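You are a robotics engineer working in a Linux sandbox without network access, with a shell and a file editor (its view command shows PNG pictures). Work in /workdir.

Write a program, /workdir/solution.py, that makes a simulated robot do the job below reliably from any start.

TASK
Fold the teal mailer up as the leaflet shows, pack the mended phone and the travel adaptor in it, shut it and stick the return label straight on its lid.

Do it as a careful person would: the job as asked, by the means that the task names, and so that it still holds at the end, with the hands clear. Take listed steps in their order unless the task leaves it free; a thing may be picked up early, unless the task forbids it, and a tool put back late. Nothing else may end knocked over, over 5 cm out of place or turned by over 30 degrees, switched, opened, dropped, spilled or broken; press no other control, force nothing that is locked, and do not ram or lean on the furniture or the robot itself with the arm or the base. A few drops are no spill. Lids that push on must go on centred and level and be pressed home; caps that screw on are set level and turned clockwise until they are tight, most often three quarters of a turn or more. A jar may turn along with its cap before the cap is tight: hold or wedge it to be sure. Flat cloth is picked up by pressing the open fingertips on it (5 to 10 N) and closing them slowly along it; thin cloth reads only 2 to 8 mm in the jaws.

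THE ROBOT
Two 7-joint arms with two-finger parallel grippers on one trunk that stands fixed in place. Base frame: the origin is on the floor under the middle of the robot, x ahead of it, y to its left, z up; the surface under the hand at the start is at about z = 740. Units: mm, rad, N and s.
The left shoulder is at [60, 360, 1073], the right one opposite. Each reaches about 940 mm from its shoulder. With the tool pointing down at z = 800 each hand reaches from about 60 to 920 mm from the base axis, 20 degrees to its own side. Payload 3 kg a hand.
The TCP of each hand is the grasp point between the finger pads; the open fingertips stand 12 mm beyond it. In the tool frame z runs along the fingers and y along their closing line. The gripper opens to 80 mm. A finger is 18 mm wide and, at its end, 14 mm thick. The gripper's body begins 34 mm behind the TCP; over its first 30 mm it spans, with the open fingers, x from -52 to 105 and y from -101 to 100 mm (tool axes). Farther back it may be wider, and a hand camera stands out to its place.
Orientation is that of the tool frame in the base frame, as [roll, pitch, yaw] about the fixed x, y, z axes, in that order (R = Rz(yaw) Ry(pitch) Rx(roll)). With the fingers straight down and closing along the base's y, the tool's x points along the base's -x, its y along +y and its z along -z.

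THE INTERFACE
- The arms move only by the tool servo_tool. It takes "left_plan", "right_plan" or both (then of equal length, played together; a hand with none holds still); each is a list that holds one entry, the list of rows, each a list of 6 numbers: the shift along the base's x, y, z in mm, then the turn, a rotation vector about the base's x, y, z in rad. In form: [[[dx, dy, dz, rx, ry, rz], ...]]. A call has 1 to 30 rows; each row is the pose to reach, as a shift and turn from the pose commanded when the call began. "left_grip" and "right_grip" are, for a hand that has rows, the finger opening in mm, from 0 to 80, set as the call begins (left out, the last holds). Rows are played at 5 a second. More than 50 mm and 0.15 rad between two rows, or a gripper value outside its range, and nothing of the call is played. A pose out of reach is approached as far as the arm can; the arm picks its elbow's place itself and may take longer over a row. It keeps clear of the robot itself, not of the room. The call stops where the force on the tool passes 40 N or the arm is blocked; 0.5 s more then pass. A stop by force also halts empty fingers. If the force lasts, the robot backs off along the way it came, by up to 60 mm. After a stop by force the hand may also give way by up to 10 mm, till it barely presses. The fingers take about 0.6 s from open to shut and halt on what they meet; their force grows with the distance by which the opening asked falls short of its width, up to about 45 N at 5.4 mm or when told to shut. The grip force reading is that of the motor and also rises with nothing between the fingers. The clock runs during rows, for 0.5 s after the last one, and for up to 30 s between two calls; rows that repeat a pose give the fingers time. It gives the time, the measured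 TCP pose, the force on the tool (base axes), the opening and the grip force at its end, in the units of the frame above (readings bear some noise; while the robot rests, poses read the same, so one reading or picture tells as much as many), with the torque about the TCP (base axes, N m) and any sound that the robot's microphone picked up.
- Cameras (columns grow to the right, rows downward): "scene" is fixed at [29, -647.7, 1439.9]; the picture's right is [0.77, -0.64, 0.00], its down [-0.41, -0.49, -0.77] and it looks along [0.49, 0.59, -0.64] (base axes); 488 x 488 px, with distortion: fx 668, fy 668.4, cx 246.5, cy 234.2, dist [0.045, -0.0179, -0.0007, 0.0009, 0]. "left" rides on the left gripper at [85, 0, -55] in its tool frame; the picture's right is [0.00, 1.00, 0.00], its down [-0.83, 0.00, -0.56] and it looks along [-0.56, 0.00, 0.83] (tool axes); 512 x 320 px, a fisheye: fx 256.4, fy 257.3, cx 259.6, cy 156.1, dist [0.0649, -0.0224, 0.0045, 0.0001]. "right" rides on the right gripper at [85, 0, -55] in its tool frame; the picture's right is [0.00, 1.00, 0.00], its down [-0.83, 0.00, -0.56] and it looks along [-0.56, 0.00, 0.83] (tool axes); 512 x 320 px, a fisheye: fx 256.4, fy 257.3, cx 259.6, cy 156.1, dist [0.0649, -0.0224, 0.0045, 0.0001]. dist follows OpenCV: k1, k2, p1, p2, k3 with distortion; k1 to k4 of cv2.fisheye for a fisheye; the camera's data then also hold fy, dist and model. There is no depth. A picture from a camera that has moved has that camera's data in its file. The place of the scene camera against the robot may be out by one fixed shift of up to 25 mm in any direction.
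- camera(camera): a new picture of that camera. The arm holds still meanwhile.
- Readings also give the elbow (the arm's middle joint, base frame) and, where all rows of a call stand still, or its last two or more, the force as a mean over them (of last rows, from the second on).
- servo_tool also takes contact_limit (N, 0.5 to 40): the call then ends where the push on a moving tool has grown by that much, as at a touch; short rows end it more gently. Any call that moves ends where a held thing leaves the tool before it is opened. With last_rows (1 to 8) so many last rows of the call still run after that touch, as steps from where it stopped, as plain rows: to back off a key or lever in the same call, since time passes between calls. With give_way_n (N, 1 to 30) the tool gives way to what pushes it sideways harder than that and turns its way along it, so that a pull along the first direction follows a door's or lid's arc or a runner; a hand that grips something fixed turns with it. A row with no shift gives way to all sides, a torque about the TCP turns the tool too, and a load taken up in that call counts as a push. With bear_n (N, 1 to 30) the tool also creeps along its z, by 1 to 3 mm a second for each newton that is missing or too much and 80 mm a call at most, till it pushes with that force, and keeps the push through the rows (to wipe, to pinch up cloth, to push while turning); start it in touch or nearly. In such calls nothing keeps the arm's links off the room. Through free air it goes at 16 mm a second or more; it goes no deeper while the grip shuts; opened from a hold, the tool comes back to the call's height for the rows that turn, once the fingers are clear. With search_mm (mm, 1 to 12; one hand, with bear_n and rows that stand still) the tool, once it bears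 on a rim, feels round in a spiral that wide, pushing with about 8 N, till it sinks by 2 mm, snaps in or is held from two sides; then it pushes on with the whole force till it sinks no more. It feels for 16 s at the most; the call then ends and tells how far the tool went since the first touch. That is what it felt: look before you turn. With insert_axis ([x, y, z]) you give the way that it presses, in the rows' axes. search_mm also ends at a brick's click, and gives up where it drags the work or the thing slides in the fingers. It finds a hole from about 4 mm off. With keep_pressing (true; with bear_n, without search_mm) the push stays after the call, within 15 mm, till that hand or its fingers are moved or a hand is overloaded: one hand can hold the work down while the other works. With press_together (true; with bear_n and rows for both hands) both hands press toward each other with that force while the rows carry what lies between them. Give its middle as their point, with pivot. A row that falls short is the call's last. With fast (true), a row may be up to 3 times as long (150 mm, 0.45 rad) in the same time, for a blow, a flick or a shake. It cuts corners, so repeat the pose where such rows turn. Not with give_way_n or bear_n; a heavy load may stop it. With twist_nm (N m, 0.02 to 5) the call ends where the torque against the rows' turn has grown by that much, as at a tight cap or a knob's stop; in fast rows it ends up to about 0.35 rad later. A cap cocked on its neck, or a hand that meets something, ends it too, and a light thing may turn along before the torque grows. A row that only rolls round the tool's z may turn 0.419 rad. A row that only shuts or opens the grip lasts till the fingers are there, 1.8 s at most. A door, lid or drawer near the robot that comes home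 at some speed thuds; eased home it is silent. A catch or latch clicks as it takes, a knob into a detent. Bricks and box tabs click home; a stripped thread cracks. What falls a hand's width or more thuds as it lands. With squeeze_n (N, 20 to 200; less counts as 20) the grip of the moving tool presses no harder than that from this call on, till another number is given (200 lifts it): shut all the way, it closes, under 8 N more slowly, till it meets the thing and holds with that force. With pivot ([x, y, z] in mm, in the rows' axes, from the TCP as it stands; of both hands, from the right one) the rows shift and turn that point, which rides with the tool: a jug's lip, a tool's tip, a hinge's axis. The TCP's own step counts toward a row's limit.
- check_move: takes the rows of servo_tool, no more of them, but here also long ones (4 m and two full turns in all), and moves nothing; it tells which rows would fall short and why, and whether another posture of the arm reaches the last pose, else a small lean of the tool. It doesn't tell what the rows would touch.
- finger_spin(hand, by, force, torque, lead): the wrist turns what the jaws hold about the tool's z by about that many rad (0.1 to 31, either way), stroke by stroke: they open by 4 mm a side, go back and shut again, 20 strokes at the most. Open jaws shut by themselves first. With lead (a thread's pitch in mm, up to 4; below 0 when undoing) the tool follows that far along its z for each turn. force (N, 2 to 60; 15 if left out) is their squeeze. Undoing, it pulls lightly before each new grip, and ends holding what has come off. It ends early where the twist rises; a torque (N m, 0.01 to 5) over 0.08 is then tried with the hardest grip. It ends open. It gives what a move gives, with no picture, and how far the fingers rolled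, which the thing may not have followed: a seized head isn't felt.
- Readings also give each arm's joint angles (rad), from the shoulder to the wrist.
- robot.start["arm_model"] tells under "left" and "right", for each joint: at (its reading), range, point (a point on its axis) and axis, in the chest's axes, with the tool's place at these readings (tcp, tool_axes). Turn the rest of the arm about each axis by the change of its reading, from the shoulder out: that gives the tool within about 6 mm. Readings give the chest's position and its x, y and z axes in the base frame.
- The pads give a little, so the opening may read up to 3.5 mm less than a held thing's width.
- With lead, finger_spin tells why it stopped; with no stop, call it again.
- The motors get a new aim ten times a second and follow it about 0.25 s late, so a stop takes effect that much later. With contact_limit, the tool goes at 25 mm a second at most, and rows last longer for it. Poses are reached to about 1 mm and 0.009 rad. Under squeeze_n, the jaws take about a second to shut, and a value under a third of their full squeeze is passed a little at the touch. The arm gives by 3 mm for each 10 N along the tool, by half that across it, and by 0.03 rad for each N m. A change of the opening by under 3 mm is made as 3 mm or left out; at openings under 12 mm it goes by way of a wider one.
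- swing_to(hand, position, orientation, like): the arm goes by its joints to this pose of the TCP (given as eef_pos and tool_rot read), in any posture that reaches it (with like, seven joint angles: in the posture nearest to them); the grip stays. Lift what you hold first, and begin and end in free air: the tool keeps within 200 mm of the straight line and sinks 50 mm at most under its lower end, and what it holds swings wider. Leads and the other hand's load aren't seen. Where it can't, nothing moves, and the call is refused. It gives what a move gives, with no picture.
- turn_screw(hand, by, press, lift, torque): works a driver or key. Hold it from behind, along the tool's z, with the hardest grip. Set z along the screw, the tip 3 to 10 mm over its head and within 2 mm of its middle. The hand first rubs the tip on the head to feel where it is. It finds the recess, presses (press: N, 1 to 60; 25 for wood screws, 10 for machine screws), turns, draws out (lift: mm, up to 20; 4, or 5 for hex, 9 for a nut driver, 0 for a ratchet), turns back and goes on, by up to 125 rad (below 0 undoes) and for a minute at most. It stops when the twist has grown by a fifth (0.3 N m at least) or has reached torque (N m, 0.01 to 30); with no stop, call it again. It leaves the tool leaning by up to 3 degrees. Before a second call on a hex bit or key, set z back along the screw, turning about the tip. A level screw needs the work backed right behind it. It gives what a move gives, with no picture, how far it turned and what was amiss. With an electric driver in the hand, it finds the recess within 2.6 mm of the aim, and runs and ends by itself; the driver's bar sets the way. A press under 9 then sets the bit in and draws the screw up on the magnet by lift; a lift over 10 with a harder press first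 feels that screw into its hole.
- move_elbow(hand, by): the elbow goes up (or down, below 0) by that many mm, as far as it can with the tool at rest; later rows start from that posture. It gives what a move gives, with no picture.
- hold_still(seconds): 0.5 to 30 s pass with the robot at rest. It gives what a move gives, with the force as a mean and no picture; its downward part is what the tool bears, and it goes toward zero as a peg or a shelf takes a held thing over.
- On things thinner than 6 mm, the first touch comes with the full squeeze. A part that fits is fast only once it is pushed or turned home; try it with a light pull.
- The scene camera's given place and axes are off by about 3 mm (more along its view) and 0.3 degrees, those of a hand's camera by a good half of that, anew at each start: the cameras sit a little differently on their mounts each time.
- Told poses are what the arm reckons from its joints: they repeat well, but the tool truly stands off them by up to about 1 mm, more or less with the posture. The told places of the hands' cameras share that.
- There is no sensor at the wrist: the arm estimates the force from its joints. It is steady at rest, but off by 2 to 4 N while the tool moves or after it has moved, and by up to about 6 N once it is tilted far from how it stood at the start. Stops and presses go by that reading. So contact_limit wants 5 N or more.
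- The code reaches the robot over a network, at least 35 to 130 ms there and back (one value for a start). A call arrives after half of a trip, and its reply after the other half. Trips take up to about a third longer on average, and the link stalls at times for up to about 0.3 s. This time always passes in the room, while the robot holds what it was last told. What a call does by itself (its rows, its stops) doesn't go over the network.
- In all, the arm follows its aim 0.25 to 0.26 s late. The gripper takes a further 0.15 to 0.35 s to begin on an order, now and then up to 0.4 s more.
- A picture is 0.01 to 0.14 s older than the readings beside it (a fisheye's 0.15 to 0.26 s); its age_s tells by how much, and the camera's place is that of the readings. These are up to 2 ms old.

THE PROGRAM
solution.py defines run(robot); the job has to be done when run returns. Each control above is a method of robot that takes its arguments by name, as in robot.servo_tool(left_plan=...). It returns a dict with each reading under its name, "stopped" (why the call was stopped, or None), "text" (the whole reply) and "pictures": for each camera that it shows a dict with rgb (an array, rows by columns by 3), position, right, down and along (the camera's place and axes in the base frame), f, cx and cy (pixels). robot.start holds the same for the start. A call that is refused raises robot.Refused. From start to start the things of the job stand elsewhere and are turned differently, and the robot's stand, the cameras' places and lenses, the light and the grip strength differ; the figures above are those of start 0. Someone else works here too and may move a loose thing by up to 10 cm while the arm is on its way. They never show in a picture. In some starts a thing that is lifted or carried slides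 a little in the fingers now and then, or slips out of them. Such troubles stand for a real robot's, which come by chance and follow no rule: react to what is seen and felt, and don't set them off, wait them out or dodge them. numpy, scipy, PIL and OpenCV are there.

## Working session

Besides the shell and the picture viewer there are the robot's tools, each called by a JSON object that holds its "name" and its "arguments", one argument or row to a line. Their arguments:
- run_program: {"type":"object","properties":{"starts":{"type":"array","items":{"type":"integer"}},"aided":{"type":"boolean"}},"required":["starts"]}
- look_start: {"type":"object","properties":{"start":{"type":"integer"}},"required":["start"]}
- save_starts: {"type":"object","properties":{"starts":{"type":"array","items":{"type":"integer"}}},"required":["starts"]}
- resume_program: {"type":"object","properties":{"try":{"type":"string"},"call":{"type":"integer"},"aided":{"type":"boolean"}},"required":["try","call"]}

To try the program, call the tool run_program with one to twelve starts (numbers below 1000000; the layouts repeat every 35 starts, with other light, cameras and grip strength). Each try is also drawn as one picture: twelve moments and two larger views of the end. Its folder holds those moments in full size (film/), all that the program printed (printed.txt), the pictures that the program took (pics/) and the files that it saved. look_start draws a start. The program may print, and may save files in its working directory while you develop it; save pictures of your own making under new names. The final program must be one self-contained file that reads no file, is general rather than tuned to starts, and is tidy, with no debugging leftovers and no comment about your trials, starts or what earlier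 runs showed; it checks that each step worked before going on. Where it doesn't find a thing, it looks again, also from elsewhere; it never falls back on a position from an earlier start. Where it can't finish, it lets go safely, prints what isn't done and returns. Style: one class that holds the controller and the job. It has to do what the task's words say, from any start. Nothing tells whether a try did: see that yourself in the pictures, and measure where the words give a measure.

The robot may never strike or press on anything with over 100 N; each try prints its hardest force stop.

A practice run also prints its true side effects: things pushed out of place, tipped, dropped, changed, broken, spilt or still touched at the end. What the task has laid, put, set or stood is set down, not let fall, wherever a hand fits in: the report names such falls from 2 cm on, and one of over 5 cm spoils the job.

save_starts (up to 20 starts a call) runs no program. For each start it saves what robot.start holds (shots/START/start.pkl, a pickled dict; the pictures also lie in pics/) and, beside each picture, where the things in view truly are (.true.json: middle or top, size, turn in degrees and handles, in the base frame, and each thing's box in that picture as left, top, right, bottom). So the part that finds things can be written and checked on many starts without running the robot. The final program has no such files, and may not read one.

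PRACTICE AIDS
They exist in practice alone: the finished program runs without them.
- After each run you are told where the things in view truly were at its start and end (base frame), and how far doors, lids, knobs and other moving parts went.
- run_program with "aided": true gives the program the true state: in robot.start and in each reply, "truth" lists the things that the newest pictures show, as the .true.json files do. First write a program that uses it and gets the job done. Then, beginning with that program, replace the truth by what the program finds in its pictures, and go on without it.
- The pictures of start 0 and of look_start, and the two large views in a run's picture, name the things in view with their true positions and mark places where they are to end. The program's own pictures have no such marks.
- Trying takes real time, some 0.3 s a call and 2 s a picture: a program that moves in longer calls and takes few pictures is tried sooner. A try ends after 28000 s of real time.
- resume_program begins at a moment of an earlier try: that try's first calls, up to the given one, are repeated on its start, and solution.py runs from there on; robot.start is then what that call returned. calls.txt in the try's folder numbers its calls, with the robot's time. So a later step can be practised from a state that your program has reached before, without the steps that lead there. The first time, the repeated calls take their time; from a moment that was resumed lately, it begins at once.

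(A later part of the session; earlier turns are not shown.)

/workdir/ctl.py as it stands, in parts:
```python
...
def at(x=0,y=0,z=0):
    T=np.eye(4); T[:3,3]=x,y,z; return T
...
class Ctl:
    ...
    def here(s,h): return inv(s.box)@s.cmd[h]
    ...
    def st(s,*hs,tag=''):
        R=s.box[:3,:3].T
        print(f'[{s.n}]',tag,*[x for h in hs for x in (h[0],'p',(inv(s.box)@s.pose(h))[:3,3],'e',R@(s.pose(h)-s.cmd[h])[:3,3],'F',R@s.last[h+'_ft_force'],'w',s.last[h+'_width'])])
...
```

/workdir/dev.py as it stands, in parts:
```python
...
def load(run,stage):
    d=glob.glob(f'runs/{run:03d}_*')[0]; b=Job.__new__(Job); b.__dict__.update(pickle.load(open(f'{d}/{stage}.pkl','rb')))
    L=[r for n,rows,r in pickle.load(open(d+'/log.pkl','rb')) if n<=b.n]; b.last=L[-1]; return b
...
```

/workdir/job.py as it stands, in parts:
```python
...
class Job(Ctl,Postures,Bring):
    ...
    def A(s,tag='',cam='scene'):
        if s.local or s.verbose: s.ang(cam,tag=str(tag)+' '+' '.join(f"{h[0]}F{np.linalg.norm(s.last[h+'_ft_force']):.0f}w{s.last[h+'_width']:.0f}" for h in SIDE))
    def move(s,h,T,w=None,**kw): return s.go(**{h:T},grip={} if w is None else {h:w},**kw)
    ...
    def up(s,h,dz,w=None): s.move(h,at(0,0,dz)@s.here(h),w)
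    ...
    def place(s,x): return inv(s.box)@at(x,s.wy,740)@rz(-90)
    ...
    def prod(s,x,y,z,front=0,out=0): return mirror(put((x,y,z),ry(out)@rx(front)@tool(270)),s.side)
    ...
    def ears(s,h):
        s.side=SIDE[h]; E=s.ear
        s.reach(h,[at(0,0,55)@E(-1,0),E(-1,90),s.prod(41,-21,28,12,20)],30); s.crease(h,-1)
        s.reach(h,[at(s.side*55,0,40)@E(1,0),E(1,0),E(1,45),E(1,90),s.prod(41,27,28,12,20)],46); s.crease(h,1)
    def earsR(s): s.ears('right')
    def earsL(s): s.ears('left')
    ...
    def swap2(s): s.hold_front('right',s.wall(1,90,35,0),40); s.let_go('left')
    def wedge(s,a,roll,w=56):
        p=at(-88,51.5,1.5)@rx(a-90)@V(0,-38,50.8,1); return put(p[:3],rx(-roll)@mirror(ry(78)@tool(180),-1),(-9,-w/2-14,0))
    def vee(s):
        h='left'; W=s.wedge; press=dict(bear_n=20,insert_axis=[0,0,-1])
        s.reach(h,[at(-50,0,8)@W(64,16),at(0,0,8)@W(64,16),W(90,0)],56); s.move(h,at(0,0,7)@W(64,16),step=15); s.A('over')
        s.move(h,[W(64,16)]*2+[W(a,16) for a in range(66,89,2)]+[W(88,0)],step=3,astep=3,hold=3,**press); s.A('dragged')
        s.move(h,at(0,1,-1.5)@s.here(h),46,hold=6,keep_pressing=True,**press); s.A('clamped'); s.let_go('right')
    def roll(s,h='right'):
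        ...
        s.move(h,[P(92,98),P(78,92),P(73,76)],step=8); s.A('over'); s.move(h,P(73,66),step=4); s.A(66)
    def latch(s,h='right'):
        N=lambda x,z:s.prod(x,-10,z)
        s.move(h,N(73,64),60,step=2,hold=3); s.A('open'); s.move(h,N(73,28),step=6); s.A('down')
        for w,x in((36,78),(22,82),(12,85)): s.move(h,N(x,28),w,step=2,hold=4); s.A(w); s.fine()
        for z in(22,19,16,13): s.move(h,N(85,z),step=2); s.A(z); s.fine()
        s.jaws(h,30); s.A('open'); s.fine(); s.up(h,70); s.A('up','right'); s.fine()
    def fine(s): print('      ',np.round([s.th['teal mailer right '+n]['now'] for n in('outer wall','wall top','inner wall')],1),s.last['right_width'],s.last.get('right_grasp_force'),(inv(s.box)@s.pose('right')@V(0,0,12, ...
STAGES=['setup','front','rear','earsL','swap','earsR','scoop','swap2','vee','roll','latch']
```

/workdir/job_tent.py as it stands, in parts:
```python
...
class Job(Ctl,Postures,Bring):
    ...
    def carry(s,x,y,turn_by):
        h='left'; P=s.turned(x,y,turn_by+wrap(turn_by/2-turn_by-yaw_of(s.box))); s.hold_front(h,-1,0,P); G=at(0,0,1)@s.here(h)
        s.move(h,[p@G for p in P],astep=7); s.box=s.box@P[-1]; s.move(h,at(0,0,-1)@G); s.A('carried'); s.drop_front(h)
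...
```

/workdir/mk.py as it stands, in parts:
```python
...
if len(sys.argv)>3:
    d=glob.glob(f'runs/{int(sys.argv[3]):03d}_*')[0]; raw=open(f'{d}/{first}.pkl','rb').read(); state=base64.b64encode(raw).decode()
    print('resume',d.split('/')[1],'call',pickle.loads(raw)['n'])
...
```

View /workdir/v/m1.png

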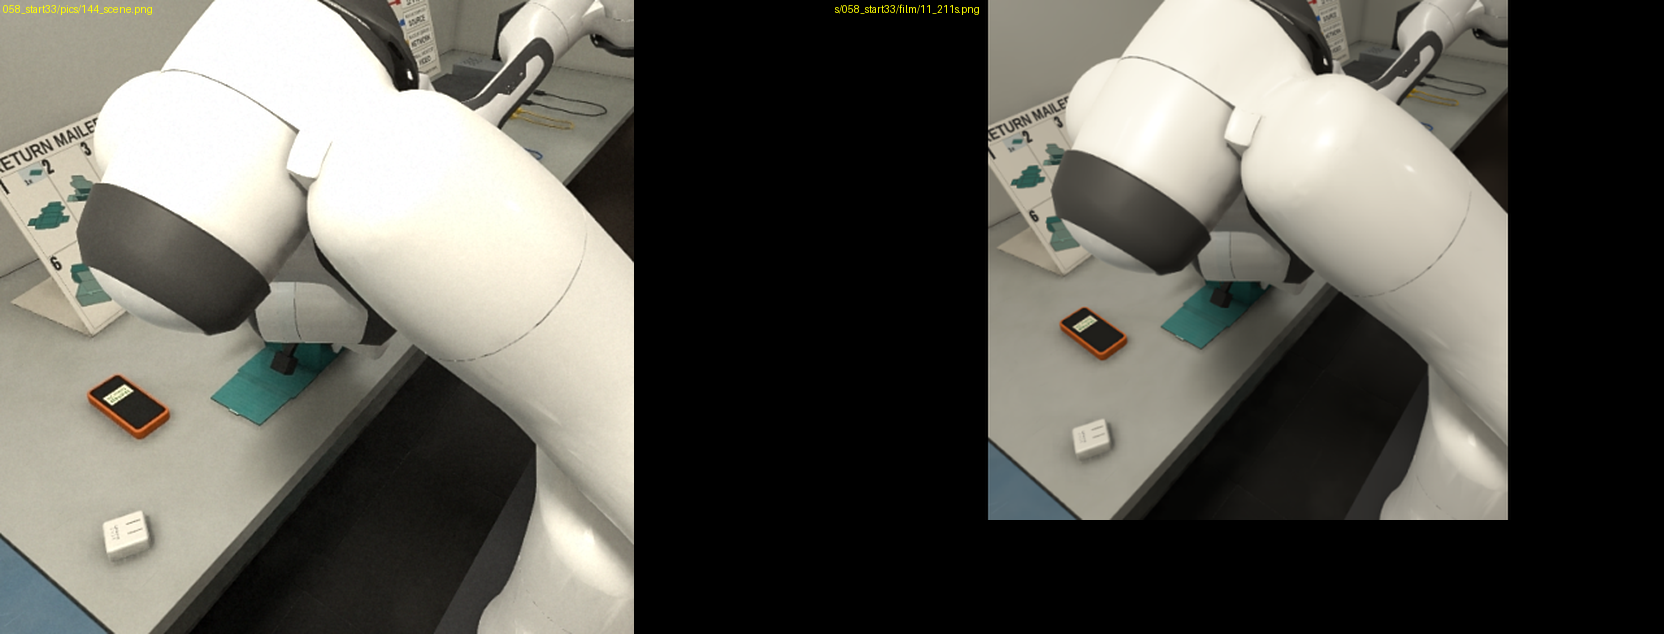

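```bash
cd /workdir && python3 - <<'E'
s=open('job.py').read()
s=s.replace("    def earsR(s): s.ears('right')","    def carry(s,h,wy): s.wy=wy; P=s.place(530); s.move(h,P@s.here(h),step=20); s.box=s.box@P\n    def earsR(s): s.carry('left',140); s.ears('right')")
open('job.py','w').write(s)
E
python3 mk.py earsR latch 58
```

```text
resume 058_start33 call 105
```

{"name": "resume_program", "arguments": {
  "try": "058_start33",
  "call": 105,
  "aided": true
}}

```text
start 33: the program ran to its end; ended at 310 s after 84 calls; force stops 0; side effects: ret box front is still touched; ret box right side is still touched; ret box right inner is still touched; picture: runs/059_start33/film.png
truly, at the start (base frame, mm): teal mailer middle [545.0, 33.0, 741.0], turned -99.0 degrees; mended phone middle [655.0, 378.0, 748.0], turned 86.0 degrees; teal mailer inside top [549.0, 32.0, 743.0], turned -99.0 degrees; travel adaptor middle [496.0, 517.0, 751.0], turned 148.0 degrees; return label middle [546.0, -275.0, 815.0], turned -81.0 degrees; label feeder middle [596.0, -267.0, 777.0], turned -81.0 degrees; teal mailer right lid wing middle [692.0, -92.0, 741.0], turned to 0.0 degrees (shut 90.0, open 0.0); teal mailer right back ear middle [609.0, -86.0, 741.0], turned to 0.0 degrees (shut 90.0, open 0.0); teal mailer right wall top middle [521.0, -120.0, 741.0], turned to -0.0 degrees (shut 90.0, open 0.0); teal mailer right outer wall middle [526.0, -86.0, 741.0], turned to -0.0 degrees (shut 90.0, open 0.0); teal mailer right inner wall middle [516.0, -154.0, 741.0], turned to -0.0 degrees (shut 90.0, open 0.0); teal mailer lid middle [707.0, 7.0, 741.0], turned to -0.0 degrees (shut 90.0, open 0.0); teal mailer left inner wall middle [574.0, 219.0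, 741.0], turned to -0.0 degrees (shut 90.0, open 0.0); teal mailer back wall middle [627.0, 20.0, 741.0], turned to -0.0 degrees (shut 90.0, open 0.0); teal mailer left wall top middle [569.0, 186.0, 741.0], turned to -0.0 degrees (shut 90.0, open 0.0); teal mailer tuck flap middle [784.0, -5.0, 741.0], turned to -0.0 degrees (shut 90.0, open 0.0)
truly, at the end (base frame, mm): teal mailer middle [532.0, 139.0, 742.0], turned -91.0 degrees; mended phone middle [655.0, 378.0, 748.0], turned 86.0 degrees; teal mailer inside top [536.0, 138.0, 743.0], turned -91.0 degrees; travel adaptor middle [496.0, 517.0, 751.0], turned 148.0 degrees; teal mailer right inner wall middle [531.0, 59.0, 776.0], turned to 107.4 degrees (shut 90.0, open 0.0); teal mailer right outer wall middle [530.0, 50.0, 773.0], turned to 89.7 degrees (shut 90.0, open 0.0); teal mailer right front ear middle [502.0, 54.0, 772.0], turned to 89.5 degrees (shut 90.0, open 0.0); teal mailer right wall top middle [531.0, 53.0, 806.0], turned to 68.1 degrees (shut 90.0, open 0.0); teal mailer left front ear middle [504.0, 226.0, 772.0], turned to 83.9 degrees (shut 90.0, open 0.0); teal mailer right back ear middle [565.0, 53.0, 775.0], turned to 89.6 degrees (shut 90.0, open 0.0); teal mailer left back ear middle [568.0, 227.0, 775.0], turned to 78.5 degrees (shut 90.0, open 0.0); teal mailer left outer wall middle [533.0, 259.0, 742.0], turned to 0.3 degrees (shut 90.0, open 0.0); teal mailer front wall middle [480.0, 139.0, 773.0], turned to 90.1 degrees (shut 90.0, open 0.0); teal mailer left wall top middle [534.0, 293.0, 742.0], turned to 0.0 degrees (shut 90.0, open 0.0); teal mailer left lid wing middle [606.0, 238.0, 852.0], turned to -3.2 degrees (shut 90.0, open 0.0); teal mailer back wall middle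 [589.0, 138.0, 773.0], turned to 80.0 degrees (shut 90.0, open 0.0)
truly, parts that move: teal mailer right lid wing turns from 90 (shut) to 0 (open) degrees: 0 at the start, -16.6 to 0.2 on the way, -4.9 at the end; teal mailer right back ear turns from 90 (shut) to 0 (open) degrees: 0 at the start, -1.3 to 143.2 on the way, 89.6 at the end; teal mailer right wall top turns from 90 (shut) to 0 (open) degrees: -0 at the start, -0.1 to 80.4 on the way, 68.1 at the end; teal mailer right outer wall turns from 90 (shut) to 0 (open) degrees: -0 at the start, -1.6 to 90.1 on the way, 89.7 at the end; teal mailer right inner wall turns from 90 (shut) to 0 (open) degrees: -0 at the start, -0.1 to 107.4 on the way, 107.4 at the end; teal mailer lid turns from 90 (shut) to 0 (open) degrees: -0 at the start, -1.3 to 5.2 on the way, -1.3 at the end; teal mailer left inner wall turns from 90 (shut) to 0 (open) degrees: -0 at the start, -0 to -0 on the way, -0 at the end; teal mailer back wall turns from 90 (shut) to 0 (open) degrees: -0 at the start, -0.2 to 137.7 on the way, 80 at the end
0. 0. 2.] yaw -90.0 t0
[148] free lF2w3 rF1w0 B=71 F=89 lbe=81 lfe=84 lW=-4 rfe=85 | base [0. 0. 2.] yaw -90.0 t0
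== swap2 148 255
    right margin 0.40 out 304 free 29 [-0.2, 0.84, 1.25, 1.84, -0.88, 1.15, -0.2]
[153] round lF2w3 rF2w40 B=71 F=89 lbe=81 lfe=84 rbe=84 rfe=85 rO=45 | base [0. 0. 2.] yaw -90.0 t0
[155] held lF2w3 rF1w3 B=71 F=89 lbe=81 lfe=84 rbe=84 rfe=85 rO=45 | base [0. 0. 2.] yaw -90.0 t0
[158] sense B=71 F=89 lbe=81 lfe=84 rbe=84 rfe=84 rO=45 | base [0. 1. 2.] yaw -90.0 t1
== vee 158 267
    left margin 0.40 out 330 free 60 [0.16, 0.35, -0.42, 2.25, 1.29, 1.66, 0.79]
[163] over lF4w56 rF1w3 B=72 F=89 lbe=81 lfe=84 lW=-3 rbe=84 rfe=84 rO=44 | base [1. 0. 2.] yaw -91.0 t0
[165] dragged lF22w56 rF3w3 B=79 F=88 lbe=78 lfe=84 lW=-3 rbe=84 rfe=83 rO=44 | base [1. 1. 2.] yaw -90.0 t0
[167] clamped lF21w47 rF3w3 B=79 F=90 lbe=78 lfe=84 lW=-3 rbe=84 rfe=85 rO=44 | base [1. 0. 2.] yaw -91.0 t0
[170] sense B=79 F=90 lbe=78 lfe=84 lW=-3 rfe=86 rO=44 | base [1. 0. 2.] yaw -91.0 t0
== roll 170 287
    right margin 0.40 out 304 free 60 [-1.12, 1.06, 1.45, 2.42, -1.04, 0.53, 1.07]
[175] upright lF20w46 rF1w0 F=90 lbe=78 lfe=84 rbe=89 rfe=89 rI=5 rW=-5 rO=89 rT=5 | base [0. 0. 2.] yaw -91.0 t0
[177] over lF20w46 rF5w0 F=90 lbe=78 lfe=84 rbe=90 rfe=90 rI=15 rW=-5 rO=90 rT=56 | base [0. 0. 2.] yaw -91.0 t0
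[179] 66 lF20w46 rF7w0 F=90 lbe=78 lfe=84 rbe=90 rfe=89 rI=17 rW=-5 rO=88 rT=75 | base [0. 0. 1.] yaw -91.0 t0
== latch 179 300
[181] open lF20w46 rF3w60 F=90 lbe=78 lfe=84 rbe=90 rfe=89 rI=20 rW=-5 rO=84 rT=80 | base [0. 0. 2.] yaw -91.0 t0
[183] down lF20w46 rF3w60 B=80 F=90 lbe=78 lfe=84 rbe=89 rfe=89 rI=58 rO=88 rT=78 | base [0. 0. 1.] yaw -91.0 t0
[185] 36 lF20w46 rF4w36 B=80 F=90 lbe=78 lfe=84 rbe=89 rfe=89 rI=74 rO=88 rT=76 | base [0. 0. 2.] yaw -91.0 t0
       [88.4 75.9 74.2] 35.9 1.5 [ 76.8 -10.   27.8] 
[187] 22 lF20w46 rF3w22 B=80 F=90 lbe=78 lfe=84 rbe=89 rfe=89 rI=90 rO=89 rT=74 | base [1. 0. 2.] yaw -91.0 t0
       [88.9 74.1 89.7] 22.2 1.0 [ 81.4 -10.7  28.3] 
   # 188 ['stopped in row 6 (right hand): the held thing left the tool; the commanded pose is now the measured one']
HALT stopped in row 6 (right hand): the held thing left the tool; the commanded pose is now the measured one lution.py", line 267, in latch
[188]  l p [-86.  -26.3  74.8] e [0.1 0.8 0.2] F [-1.3  0.4 20. ] w 46.5 r p [84.5 -9.7 40.1] e [0. 0. 0.] F [0.4 0.2 0.6] w 12.2
[189]  F=90 lbe=78 lfe=84 lW=-3 rbe=90 rfe=90 rI=107 rO=90 rT=68 | base [-0.  1.  2.] yaw -91.0 t0
```

```bash
cd /workdir && python3 - <<'E'
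s=open('job.py').read()
old=s[s.index("    def latch(s"):s.index("    def fine(s")]
new='''    def loose(s,h,T,w=None,**kw):
        for k in range(3):
            try: return s.move(h,T,w,**kw)
            except Halt as e:
                if 'held thing' not in str(e): raise
    def latch(s,h='right'):
        N=lambda x,z:s.prod(x,-10,z)
        s.move(h,N(73,64),60,step=2,hold=3); s.A('open'); s.move(h,N(73,28),step=6); s.A('down')
        for w,x in((36,78),(22,82),(12,85)): s.loose(h,N(x,28),w,step=2,hold=4); s.A(w); s.fine()
    def seat(s,h='right'):
        N=lambda x,z:s.prod(x,-10,z)
        for w in(9,): s.loose(h,N(85,28),w,step=2,hold=4); s.A(w); s.fine()
        for z in(22,19,16,13): s.loose(h,N(85,z),step=2); s.A(z); s.fine()
        s.loose(h,s.here(h),30,hold=3); s.A('open'); s.fine(); s.up(h,70); s.A('up','right'); s.fine()
'''
s=s.replace(old,new).replace("'latch']","'latch','seat']")
open('job.py','w').write(s)
s=open('mk.py').read()
s=s.replace("raw=open(f'{d}/{first}.pkl','rb').read(); state","raw=open(f'{d}/{sys.argv[4] if len(sys.argv)>4 else first}.pkl','rb').read()\n    if len(sys.argv)>5: st=pickle.loads(raw); st['n']=int(sys.argv[5]); del st['cmd']; raw=pickle.dumps(st)\n    state")
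open('mk.py','w').write(s)
E
python3 mk.py seat seat 59 latch 188
```

```text
resume 059_start33 call 188
```

{"name": "resume_program", "arguments": {
  "try": "059_start33",
  "call": 188,
  "aided": true
}}

```text
start 33: the program ran to its end; ended at 322 s after 15 calls; force stops 0; side effects: ret box front is still touched; picture: runs/060_start33/film.png
truly, at the start (base frame, mm): teal mailer middle [545.0, 33.0, 741.0], turned -99.0 degrees; mended phone middle [655.0, 378.0, 748.0], turned 86.0 degrees; teal mailer inside top [549.0, 32.0, 743.0], turned -99.0 degrees; travel adaptor middle [496.0, 517.0, 751.0], turned 148.0 degrees; return label middle [546.0, -275.0, 815.0], turned -81.0 degrees; label feeder middle [596.0, -267.0, 777.0], turned -81.0 degrees; teal mailer right lid wing middle [692.0, -92.0, 741.0], turned to 0.0 degrees (shut 90.0, open 0.0); teal mailer right back ear middle [609.0, -86.0, 741.0], turned to 0.0 degrees (shut 90.0, open 0.0); teal mailer right wall top middle [521.0, -120.0, 741.0], turned to -0.0 degrees (shut 90.0, open 0.0); teal mailer right outer wall middle [526.0, -86.0, 741.0], turned to -0.0 degrees (shut 90.0, open 0.0); teal mailer right inner wall middle [516.0, -154.0, 741.0], turned to -0.0 degrees (shut 90.0, open 0.0); teal mailer lid middle [707.0, 7.0, 741.0], turned to -0.0 degrees (shut 90.0, open 0.0); teal mailer left inner wall middle [574.0, 219.0, 741.0], turned to -0.0 degrees (shut 90.0, open 0.0); teal mailer back wall middle [627.0, 20.0, 741.0], turned to -0.0 degrees (shut 90.0, open 0.0); teal mailer left wall top middle [569.0, 186.0, 741.0], turned to -0.0 degrees (shut 90.0, open 0.0); teal mailer tuck flap middle [784.0, -5.0, 741.0], turned to -0.0 degrees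 (shut 90.0, open 0.0)
truly, at the end (base frame, mm): teal mailer middle [532.0, 139.0, 742.0], turned -91.0 degrees; mended phone middle [655.0, 378.0, 748.0], turned 86.0 degrees; teal mailer inside top [536.0, 139.0, 743.0], turned -91.0 degrees; travel adaptor middle [496.0, 517.0, 751.0], turned 148.0 degrees; return label middle [546.0, -275.0, 815.0], turned -81.0 degrees; teal mailer right inner wall middle [530.0, 40.0, 808.0], turned to 66.7 degrees (shut 90.0, open 0.0); teal mailer left front ear middle [504.0, 226.0, 772.0], turned to 83.9 degrees (shut 90.0, open 0.0); teal mailer right wall top middle [530.0, 11.0, 794.0], turned to 42.2 degrees (shut 90.0, open 0.0); teal mailer right front ear middle [501.0, 53.0, 772.0], turned to 86.2 degrees (shut 90.0, open 0.0); teal mailer left back ear middle [568.0, 227.0, 775.0], turned to 78.5 degrees (shut 90.0, open 0.0); teal mailer right outer wall middle [530.0, 31.0, 766.0], turned to 51.5 degrees (shut 90.0, open 0.0); teal mailer right back ear middle [565.0, 51.0, 775.0], turned to 83.5 degrees (shut 90.0, open 0.0); teal mailer left outer wall middle [533.0, 259.0, 742.0], turned to 0.3 degrees (shut 90.0, open 0.0); teal mailer right lid wing middle [605.0, 38.0, 852.0], turned to -4.9 degrees (shut 90.0, open 0.0); teal mailer front wall middle [480.0, 139.0, 773.0], turned to 89.8 degrees (shut 90.0, open 0.0); teal mailer left wall top middle [534.0, 293.0, 742.0], turned to 0.0 degrees (shut 90.0, open 0.0)
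truly, parts that move: teal mailer right lid wing turns from 90 (shut) to 0 (open) degrees: 0 at the start, -16.6 to 0.2 on the way, -4.9 at the end; teal mailer right back ear turns from 90 (shut) to 0 (open) degrees: 0 at the start, 0 to 143.2 on the way, 83.5 at the end; teal mailer right wall top turns from 90 (shut) to 0 (open) degrees: -0 at the start, -0 to 80.4 on the way, 42.2 at the end; teal mailer right outer wall turns from 90 (shut) to 0 (open) degrees: -0 at the start, -0 to 90.4 on the way, 51.5 at the end; teal mailer right inner wall turns from 90 (shut) to 0 (open) degrees: -0 at the start, -0.1 to 112.6 on the way, 66.7 at the end; teal mailer lid turns from 90 (shut) to 0 (open) degrees: -0 at the start, -1.3 to -0 on the way, -1.3 at the end; teal mailer left inner wall turns from 90 (shut) to 0 (open) degrees: -0 at the start, -0 to -0 on the way, -0 at the end; teal mailer back wall turns from 90 (shut) to 0 (open) degrees: -0 at the start, -0 to 88 on the way, 80.7 at the end
== seat 188 310
   # 189 ['stopped in row 4 (right hand): the held thing left the tool; the commanded pose is now the measured one']
[191] 9 lF20w46 rF1w9 B=80 F=90 lbe=78 lfe=84 lW=-3 rbe=90 rfe=90 rI=112 rO=90 rT=68 | base [-0.  1.  2.] yaw -91.0 t0
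       [ 90.1  67.9 112.1] 9.1 35.9 [85.6 -9.6 28.1] 
[193] 22 lF20w46 rF14w9 B=81 F=90 lbe=78 lfe=84 lW=-3 rbe=90 rfe=90 rI=112 rO=90 rT=68 | base [-0.  1.  1.] yaw -91.0 t0
       [ 90.3  67.5 112.4] 9.1 36.2 [85.3 -9.6 28.1] 
[195] 19 lF20w46 rF21w9 B=81 F=90 lbe=78 lfe=84 lW=-3 rbe=90 rfe=90 rI=112 rO=90 rT=67 | base [-0.  1.  1.] yaw -91.0 t0
       [ 90.3  67.4 112.5] 9.1 35.5 [85.3 -9.6 28.1] 
[197] 16 lF19w46 rF29w9 B=81 F=90 lbe=78 lfe=84 lW=-3 rbe=90 rfe=90 rI=112 rO=90 rT=67 | base [-0.  1.  1.] yaw -91.0 t0
       [ 90.4  67.4 112.5] 9.1 36.2 [85.3 -9.6 28.1] 
[199] 13 lF19w46 rF36w9 B=81 F=90 lbe=78 lfe=84 lW=-3 rbe=90 rfe=90 rI=112 rO=90 rT=67 | base [-0.  1.  1.] yaw -91.0 t0
       [ 90.4  67.4 112.5] 9.1 36.3 [85.1 -9.6 28.2] 
[201] open lF21w46 rF2w30 B=81 F=90 lbe=78 lfe=84 lW=-4 rbe=89 rfe=89 rI=100 rO=89 rT=64 | base [-0.  1.  2.] yaw -91.0 t0
       [89.  64.1 99.7] 30.2 0.2 [85.  -9.8 28.4] 
[203] up lF21w47 rF2w30 F=90 lbe=78 lfe=84 rbe=84 rfe=86 rI=67 rW=-5 rO=52 rT=42 | base [-0.  1.  2.] yaw -91.0 t0
       [51.5 42.2 66.7] 30.0 0.0 [ 84.7 -10.5  83.3]
```

```bash
cd /workdir && python3 - <<'E'
s=open('job.py').read()
old=s[s.index("    def seat(s"):s.index("    def fine(s")]
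new='''    def seat(s,h='right'):
        N=lambda x,z,o=0:s.prod(x,-10,z,0,o)
        for z in(22,19): s.loose(h,N(84.5,z),step=2); s.A(z); s.fine()
        s.loose(h,N(85,19),10,step=2,hold=4); s.A('w10'); s.fine()
        for z in(16,13,11): s.loose(h,N(85,z),step=2); s.A(z); s.fine()
        s.loose(h,s.here(h),30,hold=3); s.A('open'); s.fine(); s.up(h,70); s.A('up','right'); s.fine()
'''
s=s.replace(old,new)
open('job.py','w').write(s)
E
python3 mk.py seat seat 59 latch 188
```

```text
resume 059_start33 call 188
```

{"name": "resume_program", "arguments": {
  "try": "059_start33",
  "call": 188,
  "aided": true
}}

```text
start 33: the program ran to its end; ended at 322 s after 16 calls; force stops 0; side effects: ret box front is still touched; picture: runs/061_start33/film.png
truly, at the start (base frame, mm): teal mailer middle [545.0, 33.0, 741.0], turned -99.0 degrees; mended phone middle [655.0, 378.0, 748.0], turned 86.0 degrees; teal mailer inside top [549.0, 32.0, 743.0], turned -99.0 degrees; travel adaptor middle [496.0, 517.0, 751.0], turned 148.0 degrees; return label middle [546.0, -275.0, 815.0], turned -81.0 degrees; label feeder middle [596.0, -267.0, 777.0], turned -81.0 degrees; teal mailer right lid wing middle [692.0, -92.0, 741.0], turned to 0.0 degrees (shut 90.0, open 0.0); teal mailer right back ear middle [609.0, -86.0, 741.0], turned to 0.0 degrees (shut 90.0, open 0.0); teal mailer right wall top middle [521.0, -120.0, 741.0], turned to -0.0 degrees (shut 90.0, open 0.0); teal mailer right outer wall middle [526.0, -86.0, 741.0], turned to -0.0 degrees (shut 90.0, open 0.0); teal mailer right inner wall middle [516.0, -154.0, 741.0], turned to -0.0 degrees (shut 90.0, open 0.0); teal mailer lid middle [707.0, 7.0, 741.0], turned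 to -0.0 degrees (shut 90.0, open 0.0); teal mailer left inner wall middle [574.0, 219.0, 741.0], turned to -0.0 degrees (shut 90.0, open 0.0); teal mailer back wall middle [627.0, 20.0, 741.0], turned to -0.0 degrees (shut 90.0, open 0.0); teal mailer left wall top middle [569.0, 186.0, 741.0], turned to -0.0 degrees (shut 90.0, open 0.0); teal mailer tuck flap middle [784.0, -5.0, 741.0], turned to -0.0 degrees (shut 90.0, open 0.0)
truly, at the end (base frame, mm): teal mailer middle [532.0, 139.0, 742.0], turned -91.0 degrees; mended phone middle [655.0, 378.0, 748.0], turned 86.0 degrees; teal mailer inside top [536.0, 139.0, 743.0], turned -91.0 degrees; travel adaptor middle [496.0, 517.0, 751.0], turned 148.0 degrees; return label middle [546.0, -275.0, 815.0], turned -81.0 degrees; teal mailer right wall top middle [531.0, 54.0, 806.0], turned to 73.4 degrees (shut 90.0, open 0.0); teal mailer left front ear middle [504.0, 226.0, 772.0], turned to 83.9 degrees (shut 90.0, open 0.0); teal mailer right inner wall middle [531.0, 57.0, 776.0], turned to 105.7 degrees (shut 90.0, open 0.0); teal mailer right outer wall middle [531.0, 50.0, 773.0], turned to 89.8 degrees (shut 90.0, open 0.0); teal mailer right front ear middle [502.0, 54.0, 772.0], turned to 89.5 degrees (shut 90.0, open 0.0); teal mailer left back ear middle [567.0, 228.0, 775.0], turned to 78.5 degrees (shut 90.0, open 0.0); teal mailer right back ear middle [565.0, 53.0, 775.0], turned to 89.8 degrees (shut 90.0, open 0.0); teal mailer left outer wall middle [533.0, 259.0, 742.0], turned to 0.3 degrees (shut 90.0, open 0.0); teal mailer right lid wing middle [602.0, 38.0, 852.0], turned to -4.9 degrees (shut 90.0, open 0.0); teal mailer front wall middle [480.0, 139.0, 773.0], turned to 89.9 degrees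 (shut 90.0, open 0.0); teal mailer left wall top middle [534.0, 293.0, 742.0], turned to 0.0 degrees (shut 90.0, open 0.0)
truly, parts that move: teal mailer right lid wing turns from 90 (shut) to 0 (open) degrees: 0 at the start, -4.9 to 0 on the way, -4.9 at the end; teal mailer right back ear turns from 90 (shut) to 0 (open) degrees: 0 at the start, 0 to 90.4 on the way, 89.8 at the end; teal mailer right wall top turns from 90 (shut) to 0 (open) degrees: -0 at the start, -0 to 74.1 on the way, 73.4 at the end; teal mailer right outer wall turns from 90 (shut) to 0 (open) degrees: -0 at the start, -0 to 90 on the way, 89.8 at the end; teal mailer right inner wall turns from 90 (shut) to 0 (open) degrees: -0 at the start, -0 to 110.3 on the way, 105.7 at the end; teal mailer lid turns from 90 (shut) to 0 (open) degrees: -0 at the start, -0 to -0 on the way, -0 at the end; teal mailer left inner wall turns from 90 (shut) to 0 (open) degrees: -0 at the start, -0 to -0 on the way, -0 at the end; teal mailer back wall turns from 90 (shut) to 0 (open) degrees: -0 at the start, -0 to 81.1 on the way, 81.1 at the end
== seat 188 310
[190] 22 lF21w47 rF4w12 B=80 F=90 lbe=78 lfe=84 lW=-3 rbe=90 rfe=90 rI=108 rO=90 rT=68 | base [-0.  1.  1.] yaw -91.0 t0
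       [ 89.8  68.1 108.4] 12.2 2.0 [ 84.5 -10.1  23. ] 
[192] 19 lF20w46 rF8w12 B=80 F=90 lbe=78 lfe=84 lW=-3 rbe=90 rfe=90 rI=108 rO=90 rT=68 | base [-0.  1.  1.] yaw -91.0 t0
       [ 89.8  68.2 108. ] 12.2 1.7 [ 84.4 -10.2  22.3] 
[194] w10 lF20w46 rF8w10 B=80 F=90 lbe=78 lfe=84 lW=-3 rbe=90 rfe=90 rI=110 rO=90 rT=69 | base [-0.  1.  1.] yaw -91.0 t0
       [ 90.   69.1 110.3] 9.7 4.3 [ 85.4 -10.2  22.3] 
[196] 16 lF20w46 rF16w10 B=80 F=90 lbe=78 lfe=84 lW=-3 rbe=90 rfe=90 rI=110 rO=90 rT=69 | base [-0.  1.  1.] yaw -91.0 t0
       [ 90.   69.4 109.8] 9.9 5.7 [ 85.3 -10.2  22.2] 
[198] 13 lF19w46 rF22w10 B=81 F=90 lbe=78 lfe=84 lW=-3 rbe=90 rfe=90 rI=107 rO=90 rT=72 | base [-0.  1.  1.] yaw -91.0 t0
       [ 90.   71.8 107.3] 10.1 6.2 [ 85.2 -10.   21.9] 
[200] 11 lF19w46 rF27w10 B=81 F=90 lbe=78 lfe=84 lW=-3 rbe=90 rfe=90 rI=105 rO=90 rT=74 | base [-0.  1.  1.] yaw -91.0 t0
       [ 89.9  74.1 105. ] 10.3 6.2 [85.1 -9.8 21.7] 
[202] open lF21w47 rF1w31 B=81 F=90 lbe=78 lfe=84 lW=-4 rbe=90 rfe=90 rI=106 rO=90 rT=73 | base [-0.  1.  2.] yaw -91.0 t0
       [ 89.8  73.4 105.7] 30.6 0.0 [85.6 -9.8 22. ] 
[204] up lF20w46 rF1w31 F=90 lbe=78 lfe=84 rbe=90 rfe=90 rI=106 rW=-5 rO=90 rT=73 | base [-0.  1.  2.] yaw -91.0 t0
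       [ 89.8  73.4 105.7] 30.6 0.1 [ 85.6 -10.2  80.7]
```

```bash
cd /workdir && cp job.py job_s7a.py && python3 - <<'E'
s=open('job.py').read()
old=s[s.index("    def seat(s"):s.index("    def fine(s")]
new='''    def seat(s,h='right'):
        N=lambda x,z,o=0:s.prod(x,-10,z,0,o)
        for z in(11,9,7.5): s.loose(h,N(85,z),step=1.5); s.A(z); s.fine()
        s.loose(h,N(85,15),16,hold=3); s.A('open'); s.fine()
        for z in(11,9,7.5): s.loose(h,N(85,z),step=1.5); s.A(z); s.fine()
        s.loose(h,N(85,22),30,hold=3); s.A('open'); s.fine(); s.up(h,70); s.A('up','right'); s.fine()
'''
s=s.replace(old,new)
open('job.py','w').write(s)
E
grep -n "" runs/061_start33/calls.txt | tail -8 | cut -c1-150; python3 mk.py seat seat 61 seat 199
```

```text
197:197 316.6 s servo_tool
198:198 316.8 s camera
199:199 317.6 s servo_tool
200:200 317.8 s camera
201:201 320.4 s servo_tool
202:202 320.6 s camera
203:203 322.1 s servo_tool
204:204 322.2 s camera
resume 061_start33 call 199
```

{"name": "resume_program", "arguments": {
  "try": "061_start33",
  "call": 199,
  "aided": true
}}

```text
start 33: the program ran to its end; ended at 320 s after 2 calls; force stops 1, the hardest at 46 N; side effects: ret box front is still touched; ret box right side is still touched; ret box right inner is still touched; ret box right roll is still touched; picture: runs/062_start33/film.png
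truly, at the start (base frame, mm): teal mailer middle [545.0, 33.0, 741.0], turned -99.0 degrees; mended phone middle [655.0, 378.0, 748.0], turned 86.0 degrees; teal mailer inside top [549.0, 32.0, 743.0], turned -99.0 degrees; travel adaptor middle [496.0, 517.0, 751.0], turned 148.0 degrees; return label middle [546.0, -275.0, 815.0], turned -81.0 degrees; label feeder middle [596.0, -267.0, 777.0], turned -81.0 degrees; teal mailer right lid wing middle [692.0, -92.0, 741.0], turned to 0.0 degrees (shut 90.0, open 0.0); teal mailer right back ear middle [609.0, -86.0, 741.0], turned to 0.0 degrees (shut 90.0, open 0.0); teal mailer right wall top middle [521.0, -120.0, 741.0], turned to -0.0 degrees (shut 90.0, open 0.0); teal mailer right outer wall middle [526.0, -86.0, 741.0], turned to -0.0 degrees (shut 90.0, open 0.0); teal mailer right inner wall middle [516.0, -154.0, 741.0], turned to -0.0 degrees (shut 90.0, open 0.0); teal mailer lid middle [707.0, 7.0, 741.0], turned to -0.0 degrees (shut 90.0, open 0.0); teal mailer left inner wall middle [574.0, 219.0, 741.0], turned to -0.0 degrees (shut 90.0, open 0.0); teal mailer back wall middle [627.0, 20.0, 741.0], turned to -0.0 degrees (shut 90.0, open 0.0); teal mailer left wall top middle [569.0, 186.0, 741.0], turned to -0.0 degrees (shut 90.0, open 0.0); teal mailer tuck flap middle [784.0, -5.0, 741.0], turned to -0.0 degrees (shut 90.0, open 0.0)
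truly, at the end (base frame, mm): teal mailer middle [533.0, 140.0, 741.0], turned -91.0 degrees; mended phone middle [655.0, 378.0, 748.0], turned 86.0 degrees; teal mailer inside top [537.0, 140.0, 743.0], turned -91.0 degrees; travel adaptor middle [496.0, 517.0, 751.0], turned 148.0 degrees; teal mailer right outer wall middle [531.0, 51.0, 773.0], turned to 89.8 degrees (shut 90.0, open 0.0); teal mailer right inner wall middle [531.0, 58.0, 775.0], turned to 102.2 degrees (shut 90.0, open 0.0); teal mailer right front ear middle [498.0, 55.0, 775.0], turned to 90.0 degrees (shut 90.0, open 0.0); teal mailer right wall top middle [531.0, 55.0, 805.0], turned to 77.8 degrees (shut 90.0, open 0.0); teal mailer left front ear middle [501.0, 228.0, 775.0], turned to 83.9 degrees (shut 90.0, open 0.0); teal mailer right back ear middle [565.0, 54.0, 775.0], turned to 90.0 degrees (shut 90.0, open 0.0); teal mailer left back ear middle [568.0, 229.0, 775.0], turned to 78.5 degrees (shut 90.0, open 0.0); teal mailer left outer wall middle [535.0, 260.0, 742.0], turned to 0.3 degrees (shut 90.0, open 0.0); teal mailer front wall middle [477.0, 141.0, 772.0], turned to 81.6 degrees (shut 90.0, open 0.0); teal mailer left lid wing middle [606.0, 238.0, 853.0], turned to -3.9 degrees (shut 90.0, open 0.0); teal mailer back wall middle [589.0, 139.0, 773.0], turned to 81.3 degrees (shut 90.0, open 0.0); teal mailer right lid wing middle [603.0, 39.0, 853.0], turned to -4.9 degrees (shut 90.0, open 0.0)
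truly, parts that move: teal mailer right lid wing turns from 90 (shut) to 0 (open) degrees: 0 at the start, -4.9 to 0 on the way, -4.9 at the end; teal mailer right back ear turns from 90 (shut) to 0 (open) degrees: 0 at the start, 0 to 90.4 on the way, 90 at the end; teal mailer right wall top turns from 90 (shut) to 0 (open) degrees: -0 at the start, -0 to 78 on the way, 77.8 at the end; teal mailer right outer wall turns from 90 (shut) to 0 (open) degrees: -0 at the start, -0 to 90 on the way, 89.8 at the end; teal mailer right inner wall turns from 90 (shut) to 0 (open) degrees: -0 at the start, -0 to 110.3 on the way, 102.2 at the end; teal mailer lid turns from 90 (shut) to 0 (open) degrees: -0 at the start, -0 to -0 on the way, -0 at the end; teal mailer left inner wall turns from 90 (shut) to 0 (open) degrees: -0 at the start, -0 to -0 on the way, -0 at the end; teal mailer back wall turns from 90 (shut) to 0 (open) degrees: -0 at the start, -0 to 81.3 on the way, 81.3 at the end
== seat 199 318
   # 200 ['stopped in row 6 (right hand): the force on the tool passed its limit at 46 N (the readings are from after the stop); the commanded pose is now the measured one']
HALT stopped in row 6 (right hand): the force on the tool passed its limit at 46 N (the readings are from after the stop); the commanded pose is now the measured one olution.py", line 275, in seat
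[200]  l p [-86.8 -26.3  73.9] e [-0.8  0.2 -0.8] F [-0.   0.4  3. ] w 46.4 r p [84.6 -9.  33.1] e [0. 0. 0.] F [ 2.  -0.7  5.9] w 9.7
[201]  B=81 F=82 lbe=78 lfe=84 lW=-4 rbe=90 rfe=90 rI=102 rO=90 rT=78 | base [-1.  2.  1.] yaw -91.0 t0
```

```bash
cd /workdir && python3 - <<'E'
import pickle
for r in('059','061','062'):
    L=pickle.load(open(f'runs/{r}_start33/log.pkl','rb'))
    ks=set()
    for n,rows,rep in L: ks|=set(rep)
    print(r,sorted(ks))
E
grep -il "click\|sound\|heard" runs/*/printed.txt | head
```

```text
059 ['chest axes', 'chest position', 'clock', "left joints allow a turn about the tool's z of", 'left_eef_pos', 'left_elbow', 'left_ft_force', 'left_ft_torque', 'left_grasp_force', 'left_joint angles', 'left_mean force', 'left_still pressing with', 'left_tool_rot', 'left_width', "right joints allow a turn about the tool's z of", 'right_eef_pos', 'right_elbow', 'right_ft_force', 'right_ft_torque', 'right_grasp_force', 'right_joint angles', 'right_mean force', 'right_tool_rot', 'right_width', 'stopped', 'stopped in row 6 (right hand)']
061 ['chest axes', 'chest position', 'clock', 'left_eef_pos', 'left_elbow', 'left_ft_force', 'left_ft_torque', 'left_grasp_force', 'left_joint angles', 'left_mean force', 'left_still pressing with', 'left_tool_rot', 'left_width', "right joints allow a turn about the tool's z of", 'right_eef_pos', 'right_elbow', 'right_ft_force', 'right_ft_torque', 'right_grasp_force', 'right_joint angles', 'right_mean force', 'right_tool_rot', 'right_width', 'stopped']
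062 ['chest axes', 'chest position', 'clock', 'left_eef_pos', 'left_elbow', 'left_ft_force', 'left_ft_torque', 'left_grasp_force', 'left_joint angles', 'left_tool_rot', 'left_width', "right joints allow a turn about the tool's z of", 'right_eef_pos', 'right_elbow', 'right_ft_force', 'right_ft_torque', 'right_grasp_force', 'right_joint angles', 'right_tool_rot', 'right_width', 'stopped', 'stopped in row 6 (right hand)', 'stops so far']
```

```bash
cd /workdir && python3 - <<'E'
s=open('job.py').read()
s=s.replace("def wedge(s,a,roll,w=56)","def wedge(s,a,roll,w=62)").replace("W(90,0)],56)","W(90,0)],62)").replace("for a in range(66,89,2)]+[W(88,0)]","for a in range(66,91,2)]+[W(90,0)]").replace("at(0,1,-1.5)@s.here(h),46,","at(0,3,-1.5)@s.here(h),46,")
old=s[s.index("    def latch(s"):s.index("    def fine(s")]
new='''    def latch(s,h='right'):
        N=lambda x,z:s.prod(x,-10,z)
        s.move(h,N(73,64),60,step=2,hold=3); s.A('open'); s.move(h,N(73,28),step=6); s.A('down')
        for w,x in((36,78),(20,82),(10,85)): s.loose(h,N(x,28),w,step=2,hold=4); s.A(w); s.fine()
    def seat(s,h='right'):
        N=lambda x,z,o=0:s.prod(x,-10,z,0,o)
        for z in(22,19,16,13,11): s.loose(h,N(85,z),step=1.5); s.A(z); s.fine()
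        s.loose(h,N(85,22),30,hold=3); s.A('open'); s.fine(); s.up(h,70); s.A('up','right'); s.fine()
'''
s=s.replace(old,new)
open('job.py','w').write(s)
E
python3 mk.py vee seat 59
```

```text
resume 059_start33 call 158
```

{"name": "resume_program", "arguments": {
  "try": "059_start33",
  "call": 158,
  "aided": true
}}

```text
start 33: the program ran to its end; ended at 319 s after 42 calls; force stops 1, the hardest at 41 N; side effects: ret box front is still touched; ret box left front ear is still touched; ret box left back ear is still touched; ret box right side is still touched; ret box right inner is still touched; picture: runs/063_start33/film.png
truly, at the start (base frame, mm): teal mailer middle [545.0, 33.0, 741.0], turned -99.0 degrees; mended phone middle [655.0, 378.0, 748.0], turned 86.0 degrees; teal mailer inside top [549.0, 32.0, 743.0], turned -99.0 degrees; travel adaptor middle [496.0, 517.0, 751.0], turned 148.0 degrees; return label middle [546.0, -275.0, 815.0], turned -81.0 degrees; label feeder middle [596.0, -267.0, 777.0], turned -81.0 degrees; teal mailer right lid wing middle [692.0, -92.0, 741.0], turned to 0.0 degrees (shut 90.0, open 0.0); teal mailer right back ear middle [609.0, -86.0, 741.0], turned to 0.0 degrees (shut 90.0, open 0.0); teal mailer right wall top middle [521.0, -120.0, 741.0], turned to -0.0 degrees (shut 90.0, open 0.0); teal mailer right outer wall middle [526.0, -86.0, 741.0], turned to -0.0 degrees (shut 90.0, open 0.0); teal mailer right inner wall middle [516.0, -154.0, 741.0], turned to -0.0 degrees (shut 90.0, open 0.0); teal mailer lid middle [707.0, 7.0, 741.0], turned to -0.0 degrees (shut 90.0, open 0.0); teal mailer left inner wall middle [574.0, 219.0, 741.0], turned to -0.0 degrees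 (shut 90.0, open 0.0); teal mailer back wall middle [627.0, 20.0, 741.0], turned to -0.0 degrees (shut 90.0, open 0.0); teal mailer left wall top middle [569.0, 186.0, 741.0], turned to -0.0 degrees (shut 90.0, open 0.0); teal mailer tuck flap middle [784.0, -5.0, 741.0], turned to -0.0 degrees (shut 90.0, open 0.0)
truly, at the end (base frame, mm): teal mailer middle [533.0, 138.0, 741.0], turned -91.0 degrees; mended phone middle [655.0, 378.0, 748.0], turned 86.0 degrees; teal mailer inside top [537.0, 138.0, 743.0], turned -91.0 degrees; travel adaptor middle [496.0, 517.0, 751.0], turned 148.0 degrees; teal mailer right inner wall middle [531.0, 56.0, 775.0], turned to 100.0 degrees (shut 90.0, open 0.0); teal mailer right outer wall middle [531.0, 50.0, 773.0], turned to 90.0 degrees (shut 90.0, open 0.0); teal mailer right front ear middle [503.0, 54.0, 771.0], turned to 89.5 degrees (shut 90.0, open 0.0); teal mailer left front ear middle [506.0, 226.0, 771.0], turned to 82.6 degrees (shut 90.0, open 0.0); teal mailer right wall top middle [531.0, 53.0, 805.0], turned to 80.4 degrees (shut 90.0, open 0.0); teal mailer right back ear middle [560.0, 52.0, 771.0], turned to 89.5 degrees (shut 90.0, open 0.0); teal mailer left back ear middle [564.0, 227.0, 771.0], turned to 78.7 degrees (shut 90.0, open 0.0); teal mailer left outer wall middle [535.0, 258.0, 742.0], turned to 0.4 degrees (shut 90.0, open 0.0); teal mailer left wall top middle [536.0, 293.0, 742.0], turned to 0.0 degrees (shut 90.0, open 0.0); teal mailer front wall middle [482.0, 139.0, 773.0], turned to 90.5 degrees (shut 90.0, open 0.0); teal mailer right lid wing middle [584.0, 37.0, 854.0], turned to -4.9 degrees (shut 90.0, open 0.0); teal mailer left lid wing middle [587.0, 237.0, 854.0], turned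 to -3.3 degrees (shut 90.0, open 0.0)
truly, parts that move: teal mailer right lid wing turns from 90 (shut) to 0 (open) degrees: 0 at the start, -16.6 to 0.2 on the way, -4.9 at the end; teal mailer right back ear turns from 90 (shut) to 0 (open) degrees: 0 at the start, 0 to 143.2 on the way, 89.5 at the end; teal mailer right wall top turns from 90 (shut) to 0 (open) degrees: -0 at the start, -0 to 94.3 on the way, 80.4 at the end; teal mailer right outer wall turns from 90 (shut) to 0 (open) degrees: -0 at the start, -0 to 90.4 on the way, 90 at the end; teal mailer right inner wall turns from 90 (shut) to 0 (open) degrees: -0 at the start, -0.1 to 110.6 on the way, 100 at the end; teal mailer lid turns from 90 (shut) to 0 (open) degrees: -0 at the start, -1.2 to -0 on the way, -1.1 at the end; teal mailer left inner wall turns from 90 (shut) to 0 (open) degrees: -0 at the start, -0 to -0 on the way, -0 at the end; teal mailer back wall turns from 90 (shut) to 0 (open) degrees: -0 at the start, -0 to 92.7 on the way, 90.7 at the end
fe=89 rI=4 rW=-5 rO=89 rT=5 | base [0. 0. 2.] yaw -91.0 t0
[177] over lF20w48 rF4w0 F=90 lbe=79 lfe=84 rbe=89 rfe=89 rI=12 rW=-5 rO=88 rT=63 | base [0. 0. 1.] yaw -91.0 t0
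[179] 66 lF20w48 rF4w0 F=90 lbe=79 lfe=84 rbe=89 rfe=89 rI=8 rW=-5 rO=86 rT=86 | base [0. 0. 1.] yaw -91.0 t0
== latch 179 300
[181] open lF20w47 rF2w60 F=90 lbe=79 lfe=84 rbe=89 rfe=88 rI=9 rW=-5 rO=78 rT=94 | base [0. 0. 1.] yaw -91.0 t0
[183] down lF20w47 rF2w60 B=91 F=90 lbe=79 lfe=84 rbe=89 rfe=89 rI=62 rW=-5 rO=86 rT=75 | base [0. 0. 1.] yaw -91.0 t0
[185] 36 lF20w47 rF4w36 B=91 F=90 lbe=79 lfe=84 rbe=89 rfe=89 rI=68 rW=-5 rO=88 rT=83 | base [0. 0. 1.] yaw -91.0 t0
       [88.1 82.6 67.5] 36.5 0.5 [77.3 -9.8 28.9] 
[187] 20 lF19w47 rF4w20 B=91 F=90 lbe=79 lfe=83 rbe=89 rfe=89 rI=76 rW=-5 rO=89 rT=89 | base [ 1. -1.  2.] yaw -91.0 t0
       [89.  88.8 75.6] 20.3 2.9 [ 80.6 -10.8  27.9] 
   # 188 ['stopped in row 6 (right hand): the held thing left the tool; the commanded pose is now the measured one']
[190] 10 lF20w47 rF4w9 F=90 lbe=79 lfe=83 lW=-3 rbe=90 rfe=90 rI=110 rW=-5 rO=90 rT=70 | base [1. 0. 1.] yaw -91.0 t0
       [ 90.   69.7 110.3] 9.1 31.2 [ 85.7 -10.   28.8] 
== seat 190 312
[192] 22 lF19w47 rF18w9 F=90 lbe=79 lfe=83 lW=-3 rbe=90 rfe=90 rI=111 rW=-5 rO=90 rT=69 | base [1. 0. 1.] yaw -91.0 t0
       [ 90.3  69.4 110.6] 9.1 30.6 [ 85.4 -10.   28.8] 
[194] 19 lF22w47 rF26w9 F=90 lbe=79 lfe=83 lW=-3 rbe=90 rfe=90 rI=111 rW=-5 rO=90 rT=69 | base [1. 0. 1.] yaw -91.0 t0
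       [ 90.4  69.4 110.6] 9.1 30.9 [85.4 -9.9 28.8] 
[196] 16 lF22w47 rF31w9 F=90 lbe=79 lfe=83 lW=-3 rbe=90 rfe=90 rI=110 rW=-5 rO=90 rT=70 | base [1. 0. 1.] yaw -91.0 t0
       [ 90.4  69.9 110.2] 9.1 30.8 [85.3 -9.9 28.7] 
[198] 13 lF21w47 rF37w9 F=90 lbe=79 lfe=83 lW=-3 rbe=90 rfe=90 rI=101 rW=-5 rO=90 rT=79 | base [1. 0. 1.] yaw -91.0 t0
       [ 90.4  79.2 101.1] 9.3 31.5 [85.3 -9.5 27.5] 
   # 199 ['heard: click', 'stopped in row 2 (right hand): the force on the tool passed its limit at 41 N (the readings are from after the stop); the commanded pose is now the measured one']
HALT stopped in row 2 (right hand): the force on the tool passed its limit at 41 N (the readings are from after the stop); the commanded pose is now the measured one olution.py", line 275, in seat
[199]  l p [-87.1 -28.5  54.7] e [-0.4  1.2 -0.3] F [-1.7 -0.   6.3] w 46.9 r p [85.1 -8.7 39.2] e [0. 0. 0.] F [1.9 0.6 3.8] w 9.3
[200]  F=90 lbe=79 lfe=83 lW=-3 rbe=90 rfe=90 rI=100 rW=-5 rO=90 rT=80 | base [-0.  1.  1.] yaw -91.0 t0
```

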